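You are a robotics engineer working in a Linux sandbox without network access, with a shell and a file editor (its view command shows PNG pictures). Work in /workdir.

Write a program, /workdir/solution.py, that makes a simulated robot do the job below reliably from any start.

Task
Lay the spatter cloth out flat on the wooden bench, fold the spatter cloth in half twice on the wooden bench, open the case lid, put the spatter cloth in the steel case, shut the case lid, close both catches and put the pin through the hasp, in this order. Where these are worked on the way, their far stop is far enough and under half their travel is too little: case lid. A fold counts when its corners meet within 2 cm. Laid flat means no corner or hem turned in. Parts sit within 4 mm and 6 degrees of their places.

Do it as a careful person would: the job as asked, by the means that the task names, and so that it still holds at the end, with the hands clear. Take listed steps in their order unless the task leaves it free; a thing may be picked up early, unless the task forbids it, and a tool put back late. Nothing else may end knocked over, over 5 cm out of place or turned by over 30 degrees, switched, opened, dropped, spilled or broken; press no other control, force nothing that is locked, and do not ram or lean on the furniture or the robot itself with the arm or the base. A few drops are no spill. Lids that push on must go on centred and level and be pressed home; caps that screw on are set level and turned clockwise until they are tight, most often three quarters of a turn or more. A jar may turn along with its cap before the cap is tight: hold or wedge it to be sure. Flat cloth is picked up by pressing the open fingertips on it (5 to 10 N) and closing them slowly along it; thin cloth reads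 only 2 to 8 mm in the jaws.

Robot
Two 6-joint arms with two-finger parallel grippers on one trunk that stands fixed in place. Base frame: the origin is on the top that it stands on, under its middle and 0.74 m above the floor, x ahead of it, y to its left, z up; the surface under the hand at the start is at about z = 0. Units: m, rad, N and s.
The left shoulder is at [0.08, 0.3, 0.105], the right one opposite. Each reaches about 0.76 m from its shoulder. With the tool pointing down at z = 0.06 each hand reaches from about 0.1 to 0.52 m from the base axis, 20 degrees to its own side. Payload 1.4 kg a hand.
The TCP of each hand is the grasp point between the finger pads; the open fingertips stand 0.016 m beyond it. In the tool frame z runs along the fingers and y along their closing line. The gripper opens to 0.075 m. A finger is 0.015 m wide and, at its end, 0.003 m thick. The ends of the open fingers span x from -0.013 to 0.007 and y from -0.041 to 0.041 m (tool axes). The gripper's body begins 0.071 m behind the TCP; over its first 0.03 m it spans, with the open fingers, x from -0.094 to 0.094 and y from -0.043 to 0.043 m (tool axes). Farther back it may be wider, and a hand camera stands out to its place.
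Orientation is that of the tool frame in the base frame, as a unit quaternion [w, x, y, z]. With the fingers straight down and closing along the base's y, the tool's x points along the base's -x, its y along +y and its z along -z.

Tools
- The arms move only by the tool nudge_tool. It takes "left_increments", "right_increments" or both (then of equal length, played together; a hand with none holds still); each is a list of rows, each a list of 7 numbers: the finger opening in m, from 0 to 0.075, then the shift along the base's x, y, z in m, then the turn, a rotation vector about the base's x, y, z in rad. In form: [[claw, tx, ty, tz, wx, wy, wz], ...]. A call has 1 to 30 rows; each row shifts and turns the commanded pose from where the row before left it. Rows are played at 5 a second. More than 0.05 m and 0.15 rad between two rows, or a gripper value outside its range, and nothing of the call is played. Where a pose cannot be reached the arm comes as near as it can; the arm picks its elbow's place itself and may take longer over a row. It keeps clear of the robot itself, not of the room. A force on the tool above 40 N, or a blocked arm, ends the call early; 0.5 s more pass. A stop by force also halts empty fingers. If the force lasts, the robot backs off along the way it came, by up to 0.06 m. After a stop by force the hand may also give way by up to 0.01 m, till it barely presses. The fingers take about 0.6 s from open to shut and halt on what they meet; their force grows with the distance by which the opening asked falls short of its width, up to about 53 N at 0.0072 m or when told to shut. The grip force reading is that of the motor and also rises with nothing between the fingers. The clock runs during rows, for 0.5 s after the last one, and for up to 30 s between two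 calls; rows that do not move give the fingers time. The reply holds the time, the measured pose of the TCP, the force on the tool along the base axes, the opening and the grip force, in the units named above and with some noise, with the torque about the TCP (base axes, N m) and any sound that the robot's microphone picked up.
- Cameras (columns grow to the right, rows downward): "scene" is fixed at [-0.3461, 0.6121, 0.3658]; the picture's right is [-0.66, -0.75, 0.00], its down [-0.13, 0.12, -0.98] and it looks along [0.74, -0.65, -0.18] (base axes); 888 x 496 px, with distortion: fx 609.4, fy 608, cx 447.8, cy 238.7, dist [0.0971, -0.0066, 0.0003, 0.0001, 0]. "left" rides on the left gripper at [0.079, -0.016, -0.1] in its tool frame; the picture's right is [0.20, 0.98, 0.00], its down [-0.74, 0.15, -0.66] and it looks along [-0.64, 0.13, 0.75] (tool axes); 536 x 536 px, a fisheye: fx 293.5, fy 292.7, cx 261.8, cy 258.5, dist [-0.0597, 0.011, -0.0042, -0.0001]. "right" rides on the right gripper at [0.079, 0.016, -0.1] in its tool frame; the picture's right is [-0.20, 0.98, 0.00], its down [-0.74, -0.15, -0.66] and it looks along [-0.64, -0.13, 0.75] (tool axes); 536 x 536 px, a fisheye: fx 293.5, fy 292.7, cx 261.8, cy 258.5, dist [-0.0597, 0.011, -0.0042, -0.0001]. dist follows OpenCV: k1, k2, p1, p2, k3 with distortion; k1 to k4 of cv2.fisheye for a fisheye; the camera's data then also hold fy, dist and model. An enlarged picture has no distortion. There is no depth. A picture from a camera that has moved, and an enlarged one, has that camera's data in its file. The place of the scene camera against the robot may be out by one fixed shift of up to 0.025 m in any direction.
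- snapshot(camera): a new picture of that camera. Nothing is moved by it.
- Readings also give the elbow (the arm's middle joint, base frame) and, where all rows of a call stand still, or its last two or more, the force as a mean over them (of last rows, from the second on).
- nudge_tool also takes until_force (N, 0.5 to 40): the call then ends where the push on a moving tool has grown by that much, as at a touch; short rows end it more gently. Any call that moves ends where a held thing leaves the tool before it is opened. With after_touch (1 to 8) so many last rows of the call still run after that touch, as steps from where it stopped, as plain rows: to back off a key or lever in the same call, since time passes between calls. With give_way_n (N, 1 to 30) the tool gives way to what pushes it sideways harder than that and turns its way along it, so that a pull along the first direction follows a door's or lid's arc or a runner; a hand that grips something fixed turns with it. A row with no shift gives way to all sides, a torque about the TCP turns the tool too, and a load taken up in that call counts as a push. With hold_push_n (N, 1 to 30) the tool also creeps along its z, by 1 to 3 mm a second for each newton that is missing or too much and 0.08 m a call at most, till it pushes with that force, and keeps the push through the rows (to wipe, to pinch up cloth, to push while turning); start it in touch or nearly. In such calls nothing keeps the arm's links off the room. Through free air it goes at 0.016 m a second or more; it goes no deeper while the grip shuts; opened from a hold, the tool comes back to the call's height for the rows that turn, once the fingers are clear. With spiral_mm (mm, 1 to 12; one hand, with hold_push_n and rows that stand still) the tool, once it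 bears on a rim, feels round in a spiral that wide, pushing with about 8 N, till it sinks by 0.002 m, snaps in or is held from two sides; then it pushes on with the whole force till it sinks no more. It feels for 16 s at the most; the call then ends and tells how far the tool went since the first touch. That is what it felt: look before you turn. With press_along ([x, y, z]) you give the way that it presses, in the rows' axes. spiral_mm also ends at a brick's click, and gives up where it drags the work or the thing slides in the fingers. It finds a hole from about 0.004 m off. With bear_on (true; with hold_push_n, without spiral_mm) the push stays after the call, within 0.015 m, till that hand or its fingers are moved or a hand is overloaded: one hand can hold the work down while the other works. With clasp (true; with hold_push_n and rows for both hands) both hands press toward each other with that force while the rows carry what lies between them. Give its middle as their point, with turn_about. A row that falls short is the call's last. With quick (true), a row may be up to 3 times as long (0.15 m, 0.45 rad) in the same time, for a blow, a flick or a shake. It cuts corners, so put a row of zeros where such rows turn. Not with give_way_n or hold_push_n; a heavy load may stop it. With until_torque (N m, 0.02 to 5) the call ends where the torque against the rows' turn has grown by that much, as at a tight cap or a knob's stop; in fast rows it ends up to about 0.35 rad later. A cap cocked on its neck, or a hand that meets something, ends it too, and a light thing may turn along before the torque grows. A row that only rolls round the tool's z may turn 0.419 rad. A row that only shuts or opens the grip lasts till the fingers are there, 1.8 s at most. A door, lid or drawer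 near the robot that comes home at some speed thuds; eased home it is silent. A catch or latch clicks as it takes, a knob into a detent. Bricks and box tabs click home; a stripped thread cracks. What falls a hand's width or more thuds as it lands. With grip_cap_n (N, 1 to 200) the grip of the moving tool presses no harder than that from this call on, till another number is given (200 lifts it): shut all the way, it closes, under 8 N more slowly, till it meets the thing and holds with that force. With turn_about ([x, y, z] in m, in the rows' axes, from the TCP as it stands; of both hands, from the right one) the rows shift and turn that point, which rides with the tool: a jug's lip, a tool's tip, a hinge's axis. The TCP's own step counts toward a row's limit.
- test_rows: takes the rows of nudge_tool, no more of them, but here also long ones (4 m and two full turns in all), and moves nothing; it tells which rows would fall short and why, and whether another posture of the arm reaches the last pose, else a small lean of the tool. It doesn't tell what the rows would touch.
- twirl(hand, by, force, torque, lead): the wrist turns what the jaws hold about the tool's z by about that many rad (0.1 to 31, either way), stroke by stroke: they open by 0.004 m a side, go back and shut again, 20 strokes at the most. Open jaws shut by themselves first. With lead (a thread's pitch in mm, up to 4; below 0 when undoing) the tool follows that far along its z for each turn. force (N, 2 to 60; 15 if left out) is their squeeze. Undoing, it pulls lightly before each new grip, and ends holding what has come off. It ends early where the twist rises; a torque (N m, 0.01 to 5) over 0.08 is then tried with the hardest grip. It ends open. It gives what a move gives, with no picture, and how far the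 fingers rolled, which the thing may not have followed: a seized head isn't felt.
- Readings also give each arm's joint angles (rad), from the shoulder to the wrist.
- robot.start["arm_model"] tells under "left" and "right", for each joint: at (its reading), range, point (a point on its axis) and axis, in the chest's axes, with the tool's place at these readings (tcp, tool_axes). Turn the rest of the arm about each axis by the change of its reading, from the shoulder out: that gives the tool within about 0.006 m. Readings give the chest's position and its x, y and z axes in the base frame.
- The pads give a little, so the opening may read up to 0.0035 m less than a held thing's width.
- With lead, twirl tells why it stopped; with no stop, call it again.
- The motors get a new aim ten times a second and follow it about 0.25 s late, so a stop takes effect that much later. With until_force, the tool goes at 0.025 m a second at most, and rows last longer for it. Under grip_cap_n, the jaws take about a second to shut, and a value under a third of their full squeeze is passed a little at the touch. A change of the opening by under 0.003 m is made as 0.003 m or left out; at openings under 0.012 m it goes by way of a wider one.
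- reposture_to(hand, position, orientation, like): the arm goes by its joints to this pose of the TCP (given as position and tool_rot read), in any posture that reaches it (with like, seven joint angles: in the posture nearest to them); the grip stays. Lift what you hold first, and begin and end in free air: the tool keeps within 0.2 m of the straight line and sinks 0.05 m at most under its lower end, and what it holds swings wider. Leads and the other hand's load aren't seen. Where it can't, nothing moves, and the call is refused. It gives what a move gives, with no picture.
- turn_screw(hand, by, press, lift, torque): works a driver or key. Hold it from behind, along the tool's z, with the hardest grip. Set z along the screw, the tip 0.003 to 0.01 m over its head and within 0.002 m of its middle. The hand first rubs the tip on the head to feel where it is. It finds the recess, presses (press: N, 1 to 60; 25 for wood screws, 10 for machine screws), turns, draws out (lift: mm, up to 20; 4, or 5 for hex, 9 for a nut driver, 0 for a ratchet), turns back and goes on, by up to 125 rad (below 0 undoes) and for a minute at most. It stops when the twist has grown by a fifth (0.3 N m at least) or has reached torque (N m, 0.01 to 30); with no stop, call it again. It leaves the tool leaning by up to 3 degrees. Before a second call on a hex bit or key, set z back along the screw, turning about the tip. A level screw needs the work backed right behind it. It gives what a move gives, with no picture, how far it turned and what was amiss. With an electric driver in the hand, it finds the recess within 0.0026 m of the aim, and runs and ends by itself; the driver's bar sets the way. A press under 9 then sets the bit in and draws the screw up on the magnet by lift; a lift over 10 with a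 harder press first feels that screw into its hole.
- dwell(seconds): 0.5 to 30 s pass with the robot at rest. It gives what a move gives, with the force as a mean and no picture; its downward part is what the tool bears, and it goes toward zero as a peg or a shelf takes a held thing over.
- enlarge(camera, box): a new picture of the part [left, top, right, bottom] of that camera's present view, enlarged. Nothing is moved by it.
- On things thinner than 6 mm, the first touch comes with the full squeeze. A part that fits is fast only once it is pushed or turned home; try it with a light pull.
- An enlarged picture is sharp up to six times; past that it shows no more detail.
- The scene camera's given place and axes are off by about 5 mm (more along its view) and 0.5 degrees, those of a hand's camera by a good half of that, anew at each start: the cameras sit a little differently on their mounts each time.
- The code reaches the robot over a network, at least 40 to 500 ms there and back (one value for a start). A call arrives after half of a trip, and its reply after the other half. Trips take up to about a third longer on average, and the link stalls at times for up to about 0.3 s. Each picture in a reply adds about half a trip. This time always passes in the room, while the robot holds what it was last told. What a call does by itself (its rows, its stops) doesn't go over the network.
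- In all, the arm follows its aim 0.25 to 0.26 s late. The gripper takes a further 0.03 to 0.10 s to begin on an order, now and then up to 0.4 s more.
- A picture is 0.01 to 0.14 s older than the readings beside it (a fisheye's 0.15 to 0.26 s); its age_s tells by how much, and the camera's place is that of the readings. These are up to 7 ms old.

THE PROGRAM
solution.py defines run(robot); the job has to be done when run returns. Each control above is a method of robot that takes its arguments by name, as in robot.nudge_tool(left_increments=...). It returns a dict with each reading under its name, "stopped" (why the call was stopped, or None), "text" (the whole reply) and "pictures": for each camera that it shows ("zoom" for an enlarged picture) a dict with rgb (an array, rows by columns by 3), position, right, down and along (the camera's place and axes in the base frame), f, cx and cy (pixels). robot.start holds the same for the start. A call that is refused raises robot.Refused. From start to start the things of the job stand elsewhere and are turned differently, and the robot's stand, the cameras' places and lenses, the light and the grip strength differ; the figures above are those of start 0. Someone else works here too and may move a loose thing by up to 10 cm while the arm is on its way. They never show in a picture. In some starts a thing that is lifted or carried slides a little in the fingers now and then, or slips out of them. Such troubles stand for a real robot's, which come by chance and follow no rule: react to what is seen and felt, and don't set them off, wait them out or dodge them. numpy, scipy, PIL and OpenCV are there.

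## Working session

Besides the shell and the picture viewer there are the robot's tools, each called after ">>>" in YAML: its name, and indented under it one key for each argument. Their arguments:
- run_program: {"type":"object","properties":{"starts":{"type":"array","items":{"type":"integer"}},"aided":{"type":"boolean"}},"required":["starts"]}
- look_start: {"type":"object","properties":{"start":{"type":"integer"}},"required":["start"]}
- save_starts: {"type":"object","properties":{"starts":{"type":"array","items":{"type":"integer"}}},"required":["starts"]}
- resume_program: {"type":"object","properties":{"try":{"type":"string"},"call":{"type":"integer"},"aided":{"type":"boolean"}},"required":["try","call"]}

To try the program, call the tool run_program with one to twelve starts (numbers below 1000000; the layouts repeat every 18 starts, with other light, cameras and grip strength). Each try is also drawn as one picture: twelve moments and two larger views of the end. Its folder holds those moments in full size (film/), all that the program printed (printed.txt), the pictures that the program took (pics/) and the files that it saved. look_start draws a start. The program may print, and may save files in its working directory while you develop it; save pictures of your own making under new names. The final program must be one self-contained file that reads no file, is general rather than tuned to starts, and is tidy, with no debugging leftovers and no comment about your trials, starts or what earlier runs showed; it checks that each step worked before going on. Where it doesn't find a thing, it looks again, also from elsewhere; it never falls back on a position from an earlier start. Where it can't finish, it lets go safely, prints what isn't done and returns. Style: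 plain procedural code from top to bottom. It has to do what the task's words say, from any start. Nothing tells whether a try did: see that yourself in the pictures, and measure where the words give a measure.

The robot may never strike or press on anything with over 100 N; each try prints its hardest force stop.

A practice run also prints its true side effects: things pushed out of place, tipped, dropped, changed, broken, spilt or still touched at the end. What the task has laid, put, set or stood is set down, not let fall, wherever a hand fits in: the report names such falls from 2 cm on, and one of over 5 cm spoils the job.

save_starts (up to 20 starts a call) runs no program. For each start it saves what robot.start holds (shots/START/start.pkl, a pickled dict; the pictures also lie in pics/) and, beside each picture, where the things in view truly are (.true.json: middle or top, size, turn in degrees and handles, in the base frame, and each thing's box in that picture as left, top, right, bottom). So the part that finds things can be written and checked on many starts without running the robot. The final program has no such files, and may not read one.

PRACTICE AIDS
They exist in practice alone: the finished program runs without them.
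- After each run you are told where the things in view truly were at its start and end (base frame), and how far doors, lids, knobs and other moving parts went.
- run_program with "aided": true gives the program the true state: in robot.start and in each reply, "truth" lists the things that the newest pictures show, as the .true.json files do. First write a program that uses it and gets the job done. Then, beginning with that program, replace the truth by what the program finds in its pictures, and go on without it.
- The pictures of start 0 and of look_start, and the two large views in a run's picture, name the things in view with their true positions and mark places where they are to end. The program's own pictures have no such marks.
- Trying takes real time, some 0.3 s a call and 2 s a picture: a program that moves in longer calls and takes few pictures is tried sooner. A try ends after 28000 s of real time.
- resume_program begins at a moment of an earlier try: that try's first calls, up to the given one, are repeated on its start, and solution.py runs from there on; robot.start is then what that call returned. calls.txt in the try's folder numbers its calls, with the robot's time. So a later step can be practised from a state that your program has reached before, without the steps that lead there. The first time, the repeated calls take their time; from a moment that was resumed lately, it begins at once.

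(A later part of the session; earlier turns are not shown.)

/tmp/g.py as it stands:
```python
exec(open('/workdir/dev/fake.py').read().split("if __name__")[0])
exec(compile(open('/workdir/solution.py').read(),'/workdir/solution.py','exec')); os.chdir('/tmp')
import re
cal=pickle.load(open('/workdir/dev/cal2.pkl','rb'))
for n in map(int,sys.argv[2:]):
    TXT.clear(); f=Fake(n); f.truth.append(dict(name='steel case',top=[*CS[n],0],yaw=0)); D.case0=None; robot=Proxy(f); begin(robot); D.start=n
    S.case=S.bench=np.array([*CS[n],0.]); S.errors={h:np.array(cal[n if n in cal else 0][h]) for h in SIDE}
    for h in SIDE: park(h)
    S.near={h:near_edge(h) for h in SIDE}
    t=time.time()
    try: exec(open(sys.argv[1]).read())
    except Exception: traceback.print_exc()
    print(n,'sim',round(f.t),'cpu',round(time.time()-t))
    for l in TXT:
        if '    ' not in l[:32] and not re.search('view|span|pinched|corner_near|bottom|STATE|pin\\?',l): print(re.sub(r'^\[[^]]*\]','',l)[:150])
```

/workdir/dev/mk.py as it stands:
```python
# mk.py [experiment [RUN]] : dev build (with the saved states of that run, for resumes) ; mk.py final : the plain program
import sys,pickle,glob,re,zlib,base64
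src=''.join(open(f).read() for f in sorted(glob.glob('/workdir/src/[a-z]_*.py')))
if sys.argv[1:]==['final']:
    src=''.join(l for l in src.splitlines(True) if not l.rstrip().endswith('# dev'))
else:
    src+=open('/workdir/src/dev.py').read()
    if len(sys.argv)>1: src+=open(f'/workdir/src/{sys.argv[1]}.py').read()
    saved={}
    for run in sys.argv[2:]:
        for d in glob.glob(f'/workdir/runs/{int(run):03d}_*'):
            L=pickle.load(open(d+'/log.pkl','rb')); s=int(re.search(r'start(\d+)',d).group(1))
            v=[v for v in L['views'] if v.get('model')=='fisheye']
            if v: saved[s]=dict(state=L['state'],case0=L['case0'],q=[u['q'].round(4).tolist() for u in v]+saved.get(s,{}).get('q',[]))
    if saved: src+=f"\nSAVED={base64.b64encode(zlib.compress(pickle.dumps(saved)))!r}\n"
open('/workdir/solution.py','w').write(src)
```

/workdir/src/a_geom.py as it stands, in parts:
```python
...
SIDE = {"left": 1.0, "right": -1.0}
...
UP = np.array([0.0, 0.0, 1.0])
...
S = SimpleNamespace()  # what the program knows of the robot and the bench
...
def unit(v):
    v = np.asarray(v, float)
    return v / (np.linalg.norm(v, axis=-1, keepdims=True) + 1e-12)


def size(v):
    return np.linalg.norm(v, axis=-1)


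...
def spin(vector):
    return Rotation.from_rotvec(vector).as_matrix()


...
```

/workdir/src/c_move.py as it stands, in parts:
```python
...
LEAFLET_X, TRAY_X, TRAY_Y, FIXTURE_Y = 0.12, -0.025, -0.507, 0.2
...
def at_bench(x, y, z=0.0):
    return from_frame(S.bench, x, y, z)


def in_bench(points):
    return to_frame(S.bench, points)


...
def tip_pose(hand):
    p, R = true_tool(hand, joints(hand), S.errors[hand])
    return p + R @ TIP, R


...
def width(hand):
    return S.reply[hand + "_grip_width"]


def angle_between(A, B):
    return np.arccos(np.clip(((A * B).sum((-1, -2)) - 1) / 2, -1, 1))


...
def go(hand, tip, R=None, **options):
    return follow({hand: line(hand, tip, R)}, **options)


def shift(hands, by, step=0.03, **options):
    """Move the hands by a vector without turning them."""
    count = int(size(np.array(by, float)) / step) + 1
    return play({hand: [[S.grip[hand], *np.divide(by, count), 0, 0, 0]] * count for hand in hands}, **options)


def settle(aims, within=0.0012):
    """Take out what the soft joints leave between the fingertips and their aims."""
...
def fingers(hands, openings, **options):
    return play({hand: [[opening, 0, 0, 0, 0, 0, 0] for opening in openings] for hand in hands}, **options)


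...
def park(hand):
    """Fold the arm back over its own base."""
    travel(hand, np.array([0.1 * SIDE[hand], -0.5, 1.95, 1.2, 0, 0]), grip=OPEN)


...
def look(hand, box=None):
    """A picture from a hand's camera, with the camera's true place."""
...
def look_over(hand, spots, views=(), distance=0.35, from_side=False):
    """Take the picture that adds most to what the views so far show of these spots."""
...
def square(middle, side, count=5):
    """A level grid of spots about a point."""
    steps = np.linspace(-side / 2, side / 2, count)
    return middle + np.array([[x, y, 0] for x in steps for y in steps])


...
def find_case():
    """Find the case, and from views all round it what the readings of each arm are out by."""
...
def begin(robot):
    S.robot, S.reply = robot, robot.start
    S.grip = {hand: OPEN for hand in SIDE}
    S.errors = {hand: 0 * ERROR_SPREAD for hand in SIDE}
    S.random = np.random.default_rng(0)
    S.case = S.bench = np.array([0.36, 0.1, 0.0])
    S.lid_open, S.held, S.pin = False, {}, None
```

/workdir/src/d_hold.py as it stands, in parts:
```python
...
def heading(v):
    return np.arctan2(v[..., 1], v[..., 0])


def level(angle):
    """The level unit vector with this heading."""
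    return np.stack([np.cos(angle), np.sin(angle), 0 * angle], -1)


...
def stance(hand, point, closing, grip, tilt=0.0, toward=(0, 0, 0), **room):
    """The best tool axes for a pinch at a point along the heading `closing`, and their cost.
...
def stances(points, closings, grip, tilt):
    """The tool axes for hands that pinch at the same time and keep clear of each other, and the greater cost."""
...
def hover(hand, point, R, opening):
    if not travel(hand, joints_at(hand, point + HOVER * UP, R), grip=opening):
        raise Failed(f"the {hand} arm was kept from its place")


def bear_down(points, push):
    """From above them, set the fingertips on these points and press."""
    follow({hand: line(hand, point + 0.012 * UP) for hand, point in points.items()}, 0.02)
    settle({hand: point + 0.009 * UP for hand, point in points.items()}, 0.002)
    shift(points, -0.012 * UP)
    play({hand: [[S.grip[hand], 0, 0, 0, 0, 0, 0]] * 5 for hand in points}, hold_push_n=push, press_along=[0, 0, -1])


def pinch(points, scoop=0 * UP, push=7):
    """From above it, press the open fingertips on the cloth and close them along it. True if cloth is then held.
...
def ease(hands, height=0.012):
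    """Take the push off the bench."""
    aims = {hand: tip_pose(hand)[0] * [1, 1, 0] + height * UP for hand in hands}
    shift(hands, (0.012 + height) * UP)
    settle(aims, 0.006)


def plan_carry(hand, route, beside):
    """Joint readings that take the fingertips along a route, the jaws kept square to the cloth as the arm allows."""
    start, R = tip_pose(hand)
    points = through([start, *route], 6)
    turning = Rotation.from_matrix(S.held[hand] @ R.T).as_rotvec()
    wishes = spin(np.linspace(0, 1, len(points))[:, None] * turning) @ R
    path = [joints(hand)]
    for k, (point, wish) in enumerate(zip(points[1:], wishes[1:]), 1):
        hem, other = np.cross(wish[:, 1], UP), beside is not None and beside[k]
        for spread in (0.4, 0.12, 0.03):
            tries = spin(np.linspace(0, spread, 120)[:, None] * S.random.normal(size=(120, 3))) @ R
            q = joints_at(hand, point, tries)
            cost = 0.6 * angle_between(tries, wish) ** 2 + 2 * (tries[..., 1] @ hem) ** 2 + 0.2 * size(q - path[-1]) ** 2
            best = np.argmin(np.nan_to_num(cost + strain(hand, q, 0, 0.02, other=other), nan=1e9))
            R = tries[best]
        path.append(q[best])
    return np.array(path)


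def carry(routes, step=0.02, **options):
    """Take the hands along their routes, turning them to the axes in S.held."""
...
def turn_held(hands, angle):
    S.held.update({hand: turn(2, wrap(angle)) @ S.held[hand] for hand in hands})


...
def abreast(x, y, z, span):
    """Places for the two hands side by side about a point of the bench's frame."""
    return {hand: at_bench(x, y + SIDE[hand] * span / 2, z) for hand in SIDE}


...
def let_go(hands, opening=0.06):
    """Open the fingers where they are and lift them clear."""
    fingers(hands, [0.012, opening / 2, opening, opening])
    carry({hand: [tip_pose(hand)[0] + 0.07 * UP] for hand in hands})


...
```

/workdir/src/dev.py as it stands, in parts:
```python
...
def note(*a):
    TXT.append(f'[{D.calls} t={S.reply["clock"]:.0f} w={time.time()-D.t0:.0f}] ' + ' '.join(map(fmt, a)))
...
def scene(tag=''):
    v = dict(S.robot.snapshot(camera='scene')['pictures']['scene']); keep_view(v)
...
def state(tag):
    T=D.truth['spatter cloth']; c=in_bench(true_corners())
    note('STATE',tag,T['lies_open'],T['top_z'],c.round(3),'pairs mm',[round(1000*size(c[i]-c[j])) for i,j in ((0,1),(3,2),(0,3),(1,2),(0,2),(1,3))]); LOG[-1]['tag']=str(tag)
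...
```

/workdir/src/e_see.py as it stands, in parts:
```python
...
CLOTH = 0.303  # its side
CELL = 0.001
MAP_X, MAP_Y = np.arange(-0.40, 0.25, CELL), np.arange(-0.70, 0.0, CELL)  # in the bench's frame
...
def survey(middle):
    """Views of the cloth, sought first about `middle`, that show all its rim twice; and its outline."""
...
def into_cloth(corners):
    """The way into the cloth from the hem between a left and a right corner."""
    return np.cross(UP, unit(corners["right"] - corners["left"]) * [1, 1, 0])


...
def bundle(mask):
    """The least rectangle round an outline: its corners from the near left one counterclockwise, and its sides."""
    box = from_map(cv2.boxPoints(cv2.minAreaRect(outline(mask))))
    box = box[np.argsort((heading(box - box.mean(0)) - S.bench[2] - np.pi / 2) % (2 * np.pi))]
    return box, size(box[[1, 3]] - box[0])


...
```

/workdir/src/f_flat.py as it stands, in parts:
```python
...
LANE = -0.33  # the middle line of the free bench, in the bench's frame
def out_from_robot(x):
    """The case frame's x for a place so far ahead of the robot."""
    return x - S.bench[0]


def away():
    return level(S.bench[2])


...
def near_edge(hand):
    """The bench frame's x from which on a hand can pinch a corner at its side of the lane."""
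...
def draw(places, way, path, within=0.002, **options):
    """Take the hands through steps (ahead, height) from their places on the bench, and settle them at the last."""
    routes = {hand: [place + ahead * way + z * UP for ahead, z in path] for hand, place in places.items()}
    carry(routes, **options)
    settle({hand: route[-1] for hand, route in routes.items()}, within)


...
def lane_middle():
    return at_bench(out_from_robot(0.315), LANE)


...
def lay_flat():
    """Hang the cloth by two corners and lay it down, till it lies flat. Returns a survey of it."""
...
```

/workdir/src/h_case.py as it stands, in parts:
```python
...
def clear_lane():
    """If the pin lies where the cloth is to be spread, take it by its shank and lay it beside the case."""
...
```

View /workdir/dev/a.png

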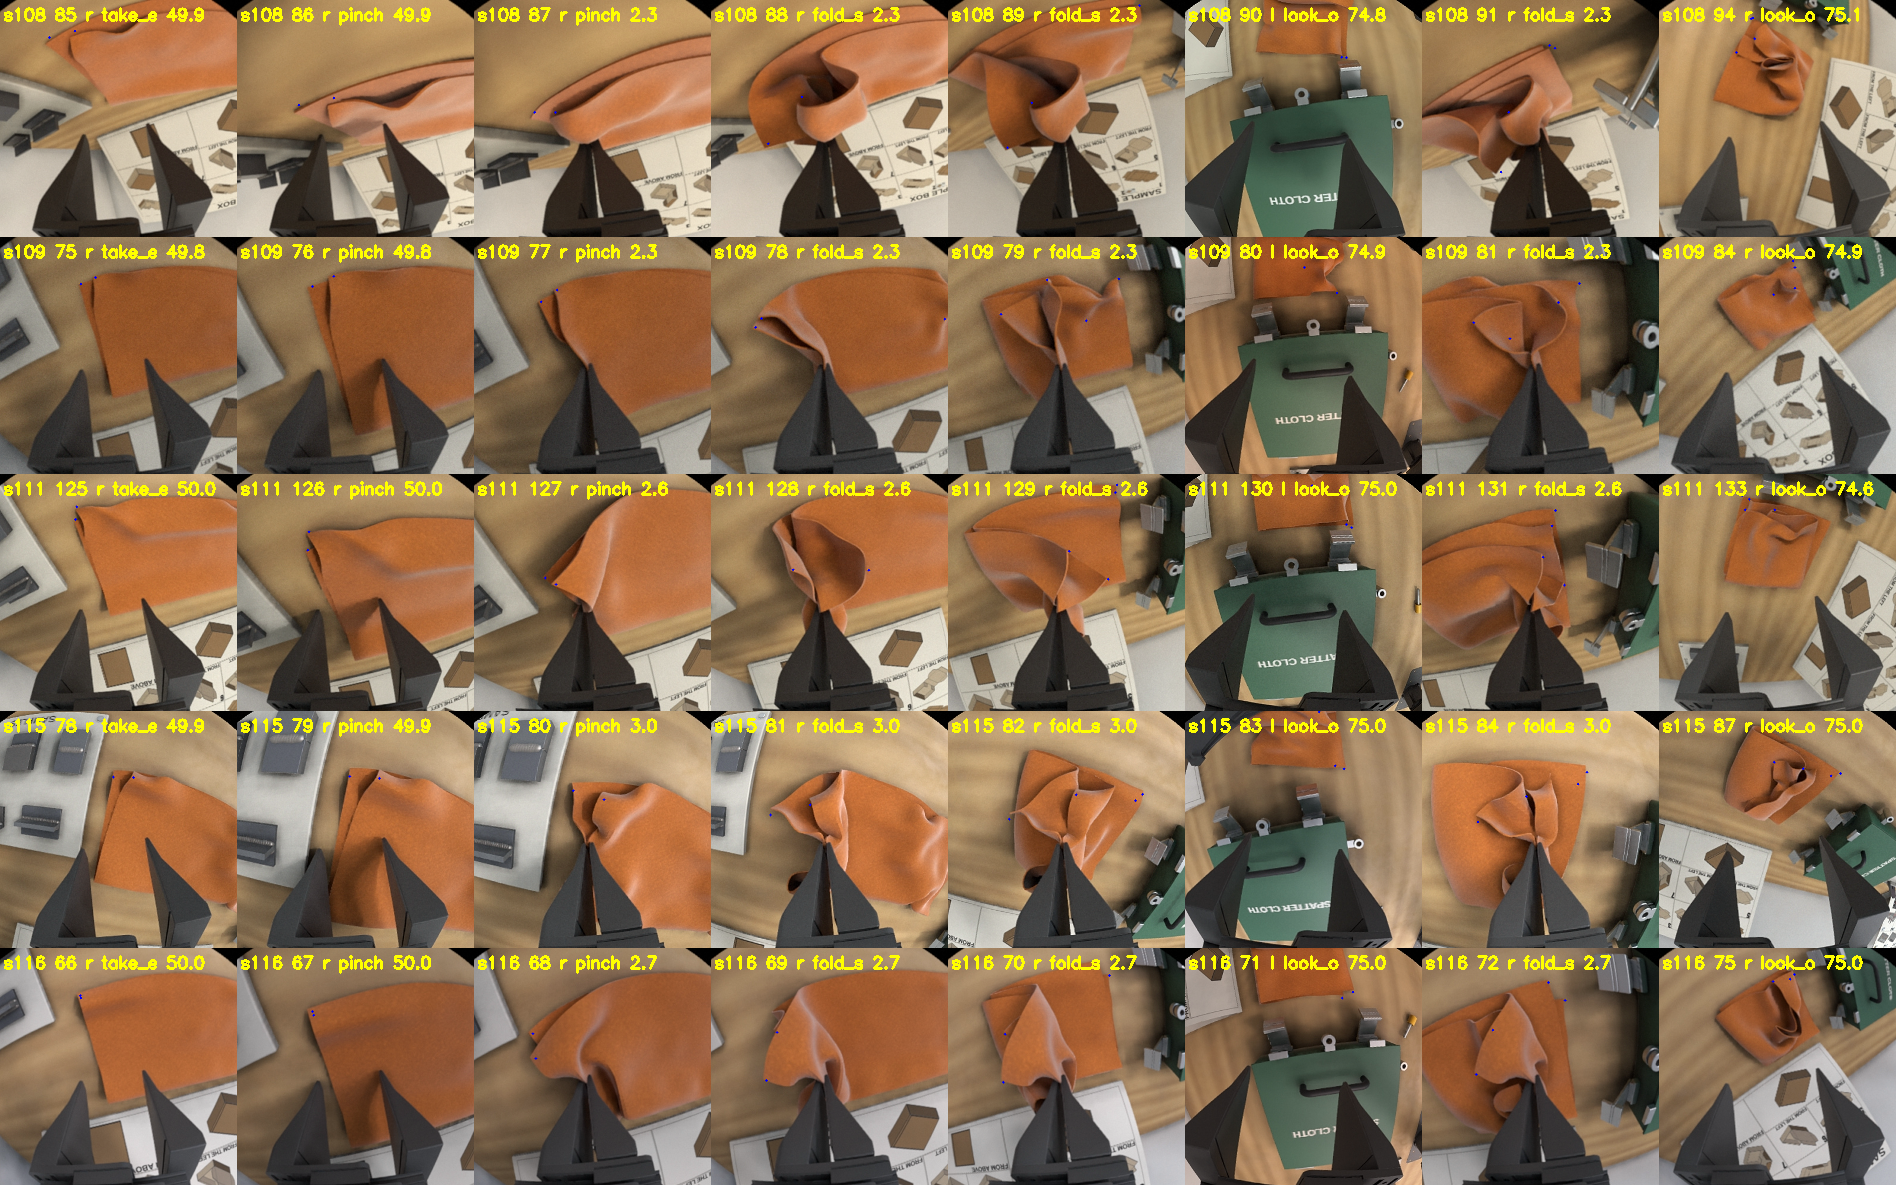

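```bash
cd /workdir && python3 - <<'E'
import re
p='src/d_hold.py'; s=open(p).read()
s=s.replace("""            cost = 0.6 * angle_between(tries, wish) ** 2 + 2 * (tries[..., 1] @ hem) ** 2 + 0.2 * size(q - path[-1]) ** 2
""","""            cost = 0.6 * angle_between(tries, wish) ** 2 + 2 * size(hem @ (tries - wish)) ** 2 + 0.2 * size(q - path[-1]) ** 2
""")
open(p,'w').write(s)
p='dev/mk.py'; s=open(p).read()
s=s.replace("if v: saved[s]=dict(","sc=[u['position'] for u in L['views'] if not u.get('hand')]\n            if v: saved[s]=dict(scene=sc[0] if sc else saved.get(s,{}).get('scene',[9,9,9]),")
open(p,'w').write(s)
p='src/dev.py'; s=open(p).read()
s+='''def dev_start(robot):
    import zlib, base64
    begin(robot); saved=pickle.loads(zlib.decompress(base64.b64decode(SAVED)))
    far=lambda s:size(np.array(saved[s]['scene'])-robot.start['pictures']['scene']['position'])
    D.start=min(saved,key=far)
    if far(D.start)>1e-4: D.start=-1; find_case()
    else:
        st=saved[D.start]['state']; S.errors=st['errors']; S.case=S.bench=st['bench']; D.case0=saved[D.start]['case0']
        for hand in SIDE: shift([hand], [-0.08, 0, 0.02]); park(hand)
    note('start',D.start); S.near={hand:near_edge(hand) for hand in SIDE}; clear_lane()
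def true_box():
    c=true_corners()*[1,1,0]; return c[np.argsort((heading(c-c.mean(0))-S.bench[2]-np.pi/2)%(2*np.pi))]
'''
open(p,'w').write(s)
E
cat > src/x16.py <<'E'


LIMIT = 520
_is_flat = is_flat
def is_flat(mask):
    _is_flat(mask); return D.truth['spatter cloth']['lies_open'] >= .955
def shots(hands):
    for h in hands: look(h)
def drape(places, way, L, lean, slope=1.0):
    hands = list(places)
    draw(places, way, [(0, L + .02)], .003, step=.015)
    scene(); shots(hands); note('hang z', true_corners()[:, 2], *(tip_pose(h)[0][2] for h in hands))
    draw(places, way, [(.02, L + .004), (.05, L - .012), (.085, L - .038)], .01, step=.012); shots(hands)
    S.held.update({h: spin(lean * np.cross(UP, way)) @ S.held[h] for h in hands})
    draw(places, way, [(.135, L - .08), (.18, .028)], .003, step=.012); shots(hands)
    note('release', *(tip_pose(h)[1][:, 2] for h in hands))
    fingers(hands, [.012, .03, .05, .06, .06]); shots(hands)
    carry({h: [tip_pose(h)[0] + .015 * way + .03 * UP, tip_pose(h)[0] + .02 * way + .08 * UP] for h in hands}, .015)
def ridge1(opening=.05, inset=.016, lean=.2):
    c = true_box(); ends = {'left': (c[0] + c[3]) / 2, 'right': (c[1] + c[2]) / 2}; way = into_cloth(ends)
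    points = {h: e - SIDE[h] * inset * np.cross(UP, way) for h, e in ends.items()}
    x, y, _ = in_bench(points['right'])
    if x < TRAY_X + .04 and y < TRAY_Y + .02: points['right'] = points['right'] + (TRAY_Y + .02 - y) * np.cross(UP, way)
    axes, cost = stances(points, dict.fromkeys(SIDE, heading(way)), opening, 0)
    note('ridge1', cost, *(x for h in SIDE for x in (in_bench(points[h]), axes[h][:, 2].round(2))))
    for h in ('right', 'left'): hover(h, points[h], axes[h], opening)
    if not pinch(points): let_go(SIDE); return False
    span = size(points['left'] - points['right']) + .003; L = CLOTH / 2 - opening / 2 + .004
    mid = (points['left'] + points['right']) / 2; out = span / 2 * np.cross(UP, way)
    carry({h: [mid + SIDE[h] * out + z * UP for z in (.08, L + .025)] for h in SIDE}, .015)
    turn_held(SIDE, S.bench[2] - heading(way))
    drape(abreast(min(out_from_robot(.42), .09), LANE, 0, span), -away(), L, lean)
    return True
def ridge2(kind, views, mask):
    box = bundle(mask)[0]; c = true_corners() * [1, 1, 0]; y = in_bench(c)[:, 1]
    l, r = c[y > y.mean()].mean(0), c[y < y.mean()].mean(0); way = unit(r - l); inward = np.cross(way, UP); M = (l + r) / 2
    g = M + np.arange(.1, .2, .001)[:, None] * inward; q = in_bench(g); ij = ((q[:, :2] - [MAP_X[0], MAP_Y[0]]) / CELL).round().astype(int)
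    O = g[mask[ij[:, 0], ij[:, 1]].sum() - 1]; note('strip', size(r - l), size(O - M), in_bench(O))
    opening = .075 if kind != 'O' else .06
    p = O - .006 * inward; R, cost = stance('right', p, heading(way), opening); note('gather', cost, R[:, 2])
    hover('right', p, R, opening); pinch({'right': p})
    L = CLOTH / 2 - .02; lay_way = level(S.bench[2] - np.pi / 2)
    if kind == 'O':
        carry({'right': [p + .06 * UP]}, .012); shots(['right']); scene()
        S.held['right'] = spin(.6 * np.cross(inward, UP)) @ S.held['right']
        carry({'right': [p - .03 * inward + .12 * UP, p - .07 * inward + .22 * UP]}, .012); shots(['right']); scene()
        look_over('left', square(p - .07 * inward + .11 * UP, .1), distance=.3, from_side=True); park('left')
        place = {'right': at_bench(out_from_robot(.29), -.22)}
        draw(place, lay_way, [(0, .215)], .004); draw(place, lay_way, [(.02, .195), (.06, .17), (.12, .12), (.18, .065), (.235, .025)], .004, step=.012); shots(['right'])
        let_go(['right']); return
    go('right', p + .008 * UP); fingers(['right'], [.012, .025, .04, .04]); shots(['right'])
    shift(['right'], .04 * UP); p = (O + M) / 2 + .005 * inward
    go('right', p + .045 * UP, grip=.05); shots(['right'])
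    if kind == 'press': pinch({'right': p})
    else:
        bear_down({'right': p}, 3); z = tip_pose('right')[0][2]; ease(['right'], z + .004); settle({'right': p + (z + .004) * UP}); note('floor', z); shots(['right'])
        fingers(['right'], list(np.arange(0, .047, .004)[::-1]) + [0, 0]); S.held['right'] = tip_pose('right')[1]; shots(['right']); note('pinched right', width('right'))
        L += .006
    S.held['right'] = spin(.15 * np.cross(UP, inward) * -1) @ S.held['right']
    carry({'right': [p + .07 * UP]}, .012); shots(['right'])
    carry({'right': [p + (L + .025) * UP]}, .012)
    turn_held(['right'], heading(lay_way) - heading(way))
    drape({'right': at_bench(out_from_robot(.29), -.24)}, lay_way, L, .4)
def main(robot):
    global LIMIT
    dev_start(robot); LIMIT = 330
    lay_flat(); LIMIT = 700
    n = {108: 0, 109: 1, 110: 2, 111: 3, 112: 4, 115: 5, 116: 6, 117: 7, 118: 8, 120: 9, 121: 10}.get(D.start, 11)
    if not ridge1(opening=(.05, .06)[n % 2]): return
    views, mask = survey(lane_middle()); state('fold1')
    kind = ('light', 'press', 'O', 'light', 'press')[n % 5]; note('KIND', kind)
    ridge2(kind, views, mask)
    views, mask = survey(lane_middle()); state('fold2')
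E
python3 dev/mk.py x16 27 28 && cat > /tmp/s4.py <<'E'
def holds(h): return True
def fakemask(x0,x1,y0,y1):
    m=np.zeros((len(MAP_X),len(MAP_Y)),np.uint8); m[np.ix_((MAP_X>x0)&(MAP_X<x1),(MAP_Y>y0)&(MAP_Y<y1))]=1; return m
x1=min(out_from_robot(.44),.11)
true_corners=lambda:at_bench(np.array([x1-.3,x1,x1,x1-.3]),np.array([-.18,-.18,-.483,-.483]))
print(ridge1()); park('left')
x0=min(out_from_robot(.42),.09)-.205
true_corners=lambda:at_bench(np.array([x0+.15]*4),np.array([-.18,-.18,-.483,-.483]))
for k in ('light','O'): ridge2(k,[],fakemask(x0,x0+.15,-.483,-.18))
E
python3 /tmp/g.py /tmp/s4.py 7 1 | cut -c1-170
```

```text
7 sim 5 cpu 0
1 sim 4 cpu 0Traceback (most recent call last):
  File "/workdir/dev/mk.py", line 12, in <module>
    L=pickle.load(open(d+'/log.pkl','rb')); s=int(re.search(r'start(\d+)',d).group(1))
                  ~~~~^^^^^^^^^^^^^^^^^^^
FileNotFoundError: [Errno 2] No such file or directory: '/workdir/runs/027_start116/log.pkl'
Traceback (most recent call last):
  File "/tmp/g.py", line 11, in <module>
    try: exec(open(sys.argv[1]).read())
              ~~~~^^^^^^^^^^^^^
FileNotFoundError: [Errno 2] No such file or directory: '/tmp/s4.py'
Traceback (most recent call last):
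  File "/tmp/g.py", line 11, in <module>
    try: exec(open(sys.argv[1]).read())
              ~~~~^^^^^^^^^^^^^
FileNotFoundError: [Errno 2] No such file or directory: '/tmp/s4.py'
```

```bash
cd /workdir && python3 dev/mk.py x16 28 && cat > /tmp/s4.py <<'E'
def holds(h): return True
def fakemask(x0,x1,y0,y1):
    m=np.zeros((len(MAP_X),len(MAP_Y)),np.uint8); m[np.ix_((MAP_X>x0)&(MAP_X<x1),(MAP_Y>y0)&(MAP_Y<y1))]=1; return m
x1=min(out_from_robot(.44),.11)
true_corners=lambda:at_bench(np.array([x1-.3,x1,x1,x1-.3]),np.array([-.18,-.18,-.483,-.483]))
print(ridge1()); park('left')
x0=min(out_from_robot(.42),.09)-.205
true_corners=lambda:at_bench(np.array([x0+.15]*4),np.array([-.18,-.18,-.483,-.483]))
for k in ('light','O'): ridge2(k,[],fakemask(x0,x0+.15,-.483,-.18))
E
python3 /tmp/g.py /tmp/s4.py 7 1 | cut -c1-170
```

```text
True
7 sim 131 cpu 21
 ridge1 0.5016 [-0.13,-0.196,0.0] [0.03,-0.34,-0.94] [-0.13,-0.467,0.0] [-0.0,-0.1,-1.0]
 carry left room 0.1495 clear 0.01918 jump 0.07523 z [0.17,-0.4,-0.9] y [0.99,0.08,0.15]
 carry right room 0.1492 clear 0.02433 jump 0.06322 z [0.08,-0.13,-0.99] y [1.0,0.03,0.07]
 carry left room 0.147 clear 0.07832 jump 0.06364 z [0.39,-0.45,-0.8] y [0.92,0.1,0.39]
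 carry right room 0.1492 clear 0.09073 jump 0.1062 z [0.13,-0.12,-0.98] y [0.99,0.03,0.13]
 hang z [0.0,0.0,0.0,0.0] 0.1505 0.1505
 carry left room 0.1494 clear 0.04621 jump 0.03613 z [0.14,-0.35,-0.93] y [0.99,0.08,0.12]
 carry right room 0.1511 clear 0.07126 jump 0.04123 z [-0.0,-0.11,-0.99] y [1.0,0.03,-0.01]
 carry left room 0.1529 clear 0.03648 jump 0.1055 z [0.17,-0.3,-0.94] y [0.99,0.07,0.16]
 carry right room 0.3039 clear 0.03499 jump 0.07803 z [0.16,-0.12,-0.98] y [0.99,0.03,0.16]
 release [0.1923,-0.3341,-0.9227] [0.1487,-0.0993,-0.9839]
 carry left room 0.4069 clear 0.07249 jump 0.03931 z [0.2,-0.33,-0.92] y [0.98,0.07,0.19]
 carry right room 0.3795 clear 0.03499 jump 0.03947 z [0.21,-0.13,-0.97] y [0.98,0.03,0.21]
 strip 0.303 0.15 [-0.205,-0.3315,0.0]
 gather 0.02278 [-0.1494,0.0,-0.9888]
 floor -0.002996
 carry right room 0.1596 clear 0.03702 jump 0.0793 z [-0.26,0.01,-0.96] y [-0.03,1.0,0.02]
 carry right room 0.1236 clear 0.05402 jump 0.08602 z [0.14,0.06,-0.99] y [-0.03,1.0,0.06]
 carry right room 0.1236 clear 0.05796 jump 0.07342 z [0.01,0.33,-0.95] y [-0.03,0.95,0.33]
 hang z [0.0,0.0,0.0,0.0] 0.1575
 carry right room 0.1303 clear 0.05725 jump 0.03896 z [-0.15,0.05,-0.99] y [-0.03,1.0,0.05]
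 carry right room 0.1365 clear 0.0449 jump 0.06227 z [-0.28,0.34,-0.9] y [-0.03,0.93,0.36]
 release [-0.2931,0.3503,-0.8896]
 carry right room 0.1337 clear 0.0449 jump 0.04604 z [-0.08,0.06,-0.99] y [-0.04,1.0,0.07]
 strip 0.303 0.15 [-0.205,-0.3315,0.0]
 gather 0.02278 [-0.1494,0.0,-0.9888]
 carry right room 0.316 clear 0.01716 jump 0.04412 z [-0.13,-0.02,-0.99] y [-0.02,1.0,-0.01]
 carry right room 0.1153 clear 0.0183 jump 0.08805 z [0.38,0.09,-0.92] y [-0.03,1.0,0.09]
 carry right room 0.1157 clear 0.07113 jump 0.1799 z [0.13,0.58,-0.8] y [0.03,0.81,0.59]
 carry right room 0.1211 clear 0.02533 jump 0.07825 z [-0.49,-0.15,-0.86] y [-0.06,0.99,-0.14]
 carry right room 0.1256 clear 0.02533 jump 0.06973 z [-0.27,-0.3,-0.91] y [-0.08,0.95,-0.29]
True
1 sim 128 cpu 22
 ridge1 0.07077 [-0.04,-0.196,0.0] [-0.0,-0.15,-0.99] [-0.04,-0.467,0.0] [-0.0,-0.1,-1.0]
 carry left room 0.1459 clear 0.01999 jump 0.06806 z [0.23,-0.28,-0.93] y [0.97,-0.02,0.25]
 carry right room 0.1453 clear 0.026 jump 0.05742 z [0.09,-0.1,-0.99] y [1.0,0.01,0.09]
 carry left room 0.1459 clear 0.05378 jump 0.07284 z [0.42,-0.31,-0.85] y [0.9,-0.01,0.44]
 carry right room 0.1453 clear 0.05378 jump 0.1064 z [0.1,-0.11,-0.99] y [1.0,0.01,0.1]
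 hang z [0.0,0.0,0.0,0.0] 0.1505 0.1505
 carry left room 0.1471 clear 0.05053 jump 0.03953 z [0.13,-0.22,-0.97] y [0.99,-0.03,0.15]
 carry right room 0.1499 clear 0.05053 jump 0.03985 z [-0.07,-0.1,-0.99] y [1.0,0.01,-0.07]
 carry left room 0.149 clear 0.01986 jump 0.08885 z [0.19,-0.18,-0.97] y [0.98,-0.04,0.2]
 carry right room 0.2448 clear 0.03653 jump 0.08025 z [0.1,-0.09,-0.99] y [0.99,0.01,0.1]
 release [0.1711,-0.1414,-0.9751] [0.1492,-0.104,-0.9833]
 carry left room 0.2812 clear 0.01986 jump 0.04169 z [0.22,-0.2,-0.95] y [0.97,-0.03,0.23]
 carry right room 0.283 clear 0.03653 jump 0.03918 z [0.16,-0.09,-0.98] y [0.99,0.01,0.16]
 strip 0.303 0.15 [-0.115,-0.3315,0.0]
 gather 0.002824 [0.0,0.0,-1.0]
 floor -0.002989
 carry right room 0.2249 clear 0.04688 jump 0.0835 z [-0.18,-0.01,-0.98] y [-0.02,1.0,-0.01]
 carry right room 0.1302 clear 0.06262 jump 0.07588 z [0.1,0.2,-0.98] y [-0.01,0.98,0.2]
 carry right room 0.1302 clear 0.06374 jump 0.06304 z [-0.03,0.29,-0.96] y [0.01,0.96,0.29]
 hang z [0.0,0.0,0.0,0.0] 0.1575
 carry right room 0.1353 clear 0.07093 jump 0.03021 z [-0.14,0.04,-0.99] y [-0.02,1.0,0.04]
 carry right room 0.1423 clear 0.04937 jump 0.05674 z [-0.19,0.35,-0.92] y [0.0,0.93,0.36]
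 release [-0.1475,0.3529,-0.9239]
 carry right room 0.1363 clear 0.04937 jump 0.04672 z [-0.05,0.22,-0.97] y [-0.01,0.98,0.22]
 strip 0.303 0.15 [-0.115,-0.3315,0.0]
 gather 0.002824 [0.0,0.0,-1.0]
 carry right room 0.3675 clear 0.02747 jump 0.03946 z [-0.03,-0.02,-1.0] y [-0.01,1.0,-0.02]
 carry right room 0.1161 clear 0.03272 jump 0.09379 z [0.3,0.35,-0.89] y [0.01,0.93,0.36]
 carry right room 0.1161 clear 0.07472 jump 0.1698 z [-0.04,0.69,-0.72] y [0.1,0.72,0.68]
 carry right room 0.1294 clear 0.01515 jump 0.07992 z [-0.37,0.0,-0.93] y [-0.02,1.0,0.01]
 carry right room 0.1258 clear 0.01515 jump 0.06262 z [-0.2,-0.18,-0.96] y [-0.03,0.98,-0.17]
```

```bash
cd /workdir && ls src dev && wc -l src/*.py && cat src/x16.py
```

```text
dev:
a.png
a1.png
a2.png
al.py
al2.py
b.png
ba.py
ba0.pkl
ba2.pkl
ba7.pkl
body.py
brief.sh
cal.pkl
cal2.pkl
e1.py
e2.py
e3.py
e4.py
e5.py
e6.py
e7.py
e8.py
e9.py
fake.py
fit.py
fit2.py
fit3.py
kin.py
lib0.py
lib1.py
lib2.py
m0.png
m2.png
masks.pkl
mk.py
mk2.py
mont.py
r.sh
savecal.py
setv.sh
sfm.py
sfm0.pkl
sfm2.pkl
sfm7.pkl
st20.pkl
sum.py
t1.py
t10.py
t2.py
t3.py
t4.py
t5.py
t6.py
t7.py
t8.py
t9.py
tie.py
tie0.pkl
tie2.pkl
tie7.pkl
v15.py
v15b.py
v15c.py
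v15d.py
v16.py
v17.py
v18.py
v19.py
v20.py
v21.py
v22.py
v23.py
v24.py
v25.py
v26.py
v27.py
v28.py
vc.py
vis0.py
vv.py

src:
a_geom.py
b_calib.py
c_move.py
d_hold.py
dev.py
e_see.py
f_flat.py
g_fold.py
h_case.py
old
x15.py
x16.py
z_main.py
  169 src/a_geom.py
  117 src/b_calib.py
  358 src/c_move.py
  162 src/d_hold.py
   85 src/dev.py
  225 src/e_see.py
  324 src/f_flat.py
  186 src/g_fold.py
  350 src/h_case.py
   11 src/x15.py
   73 src/x16.py
   25 src/z_main.py
 2085 total


LIMIT = 520
_is_flat = is_flat
def is_flat(mask):
    _is_flat(mask); return D.truth['spatter cloth']['lies_open'] >= .955
def shots(hands):
    for h in hands: look(h)
def drape(places, way, L, lean, slope=1.0):
    hands = list(places)
    draw(places, way, [(0, L + .02)], .003, step=.015)
    scene(); shots(hands); note('hang z', true_corners()[:, 2], *(tip_pose(h)[0][2] for h in hands))
    draw(places, way, [(.02, L + .004), (.05, L - .012), (.085, L - .038)], .01, step=.012); shots(hands)
    S.held.update({h: spin(lean * np.cross(UP, way)) @ S.held[h] for h in hands})
    draw(places, way, [(.135, L - .08), (.18, .028)], .003, step=.012); shots(hands)
    note('release', *(tip_pose(h)[1][:, 2] for h in hands))
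    fingers(hands, [.012, .03, .05, .06, .06]); shots(hands)
    carry({h: [tip_pose(h)[0] + .015 * way + .03 * UP, tip_pose(h)[0] + .02 * way + .08 * UP] for h in hands}, .015)
def ridge1(opening=.05, inset=.016, lean=.2):
    c = true_box(); ends = {'left': (c[0] + c[3]) / 2, 'right': (c[1] + c[2]) / 2}; way = into_cloth(ends)
    points = {h: e - SIDE[h] * inset * np.cross(UP, way) for h, e in ends.items()}
    x, y, _ = in_bench(points['right'])
    if x < TRAY_X + .04 and y < TRAY_Y + .02: points['right'] = points['right'] + (TRAY_Y + .02 - y) * np.cross(UP, way)
    axes, cost = stances(points, dict.fromkeys(SIDE, heading(way)), opening, 0)
    note('ridge1', cost, *(x for h in SIDE for x in (in_bench(points[h]), axes[h][:, 2].round(2))))
    for h in ('right', 'left'): hover(h, points[h], axes[h], opening)
    if not pinch(points): let_go(SIDE); return False
    span = size(points['left'] - points['right']) + .003; L = CLOTH / 2 - opening / 2 + .004
    mid = (points['left'] + points['right']) / 2; out = span / 2 * np.cross(UP, way)
    carry({h: [mid + SIDE[h] * out + z * UP for z in (.08, L + .025)] for h in SIDE}, .015)
    turn_held(SIDE, S.bench[2] - heading(way))
    drape(abreast(min(out_from_robot(.42), .09), LANE, 0, span), -away(), L, lean)
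    return True
def ridge2(kind, views, mask):
    box = bundle(mask)[0]; c = true_corners() * [1, 1, 0]; y = in_bench(c)[:, 1]
    l, r = c[y > y.mean()].mean(0), c[y < y.mean()].mean(0); way = unit(r - l); inward = np.cross(way, UP); M = (l + r) / 2
    g = M + np.arange(.1, .2, .001)[:, None] * inward; q = in_bench(g); ij = ((q[:, :2] - [MAP_X[0], MAP_Y[0]]) / CELL).round().astype(int)
    O = g[mask[ij[:, 0], ij[:, 1]].sum() - 1]; note('strip', size(r - l), size(O - M), in_bench(O))
    opening = .075 if kind != 'O' else .06
    p = O - .006 * inward; R, cost = stance('right', p, heading(way), opening); note('gather', cost, R[:, 2])
    hover('right', p, R, opening); pinch({'right': p})
    L = CLOTH / 2 - .02; lay_way = level(S.bench[2] - np.pi / 2)
    if kind == 'O':
        carry({'right': [p + .06 * UP]}, .012); shots(['right']); scene()
        S.held['right'] = spin(.6 * np.cross(inward, UP)) @ S.held['right']
        carry({'right': [p - .03 * inward + .12 * UP, p - .07 * inward + .22 * UP]}, .012); shots(['right']); scene()
        look_over('left', square(p - .07 * inward + .11 * UP, .1), distance=.3, from_side=True); park('left')
        place = {'right': at_bench(out_from_robot(.29), -.22)}
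        draw(place, lay_way, [(0, .215)], .004); draw(place, lay_way, [(.02, .195), (.06, .17), (.12, .12), (.18, .065), (.235, .025)], .004, step=.012); shots(['right'])
        let_go(['right']); return
    go('right', p + .008 * UP); fingers(['right'], [.012, .025, .04, .04]); shots(['right'])
    shift(['right'], .04 * UP); p = (O + M) / 2 + .005 * inward
    go('right', p + .045 * UP, grip=.05); shots(['right'])
    if kind == 'press': pinch({'right': p})
    else:
        bear_down({'right': p}, 3); z = tip_pose('right')[0][2]; ease(['right'], z + .004); settle({'right': p + (z + .004) * UP}); note('floor', z); shots(['right'])
        fingers(['right'], list(np.arange(0, .047, .004)[::-1]) + [0, 0]); S.held['right'] = tip_pose('right')[1]; shots(['right']); note('pinched right', width('right'))
        L += .006
    S.held['right'] = spin(.15 * np.cross(UP, inward) * -1) @ S.held['right']
    carry({'right': [p + .07 * UP]}, .012); shots(['right'])
    carry({'right': [p + (L + .025) * UP]}, .012)
    turn_held(['right'], heading(lay_way) - heading(way))
    drape({'right': at_bench(out_from_robot(.29), -.24)}, lay_way, L, .4)
def main(robot):
    global LIMIT
    dev_start(robot); LIMIT = 330
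    lay_flat(); LIMIT = 700
    n = {108: 0, 109: 1, 110: 2, 111: 3, 112: 4, 115: 5, 116: 6, 117: 7, 118: 8, 120: 9, 121: 10}.get(D.start, 11)
    if not ridge1(opening=(.05, .06)[n % 2]): return
    views, mask = survey(lane_middle()); state('fold1')
    kind = ('light', 'press', 'O', 'light', 'press')[n % 5]; note('KIND', kind)
    ridge2(kind, views, mask)
    views, mask = survey(lane_middle()); state('fold2')
```

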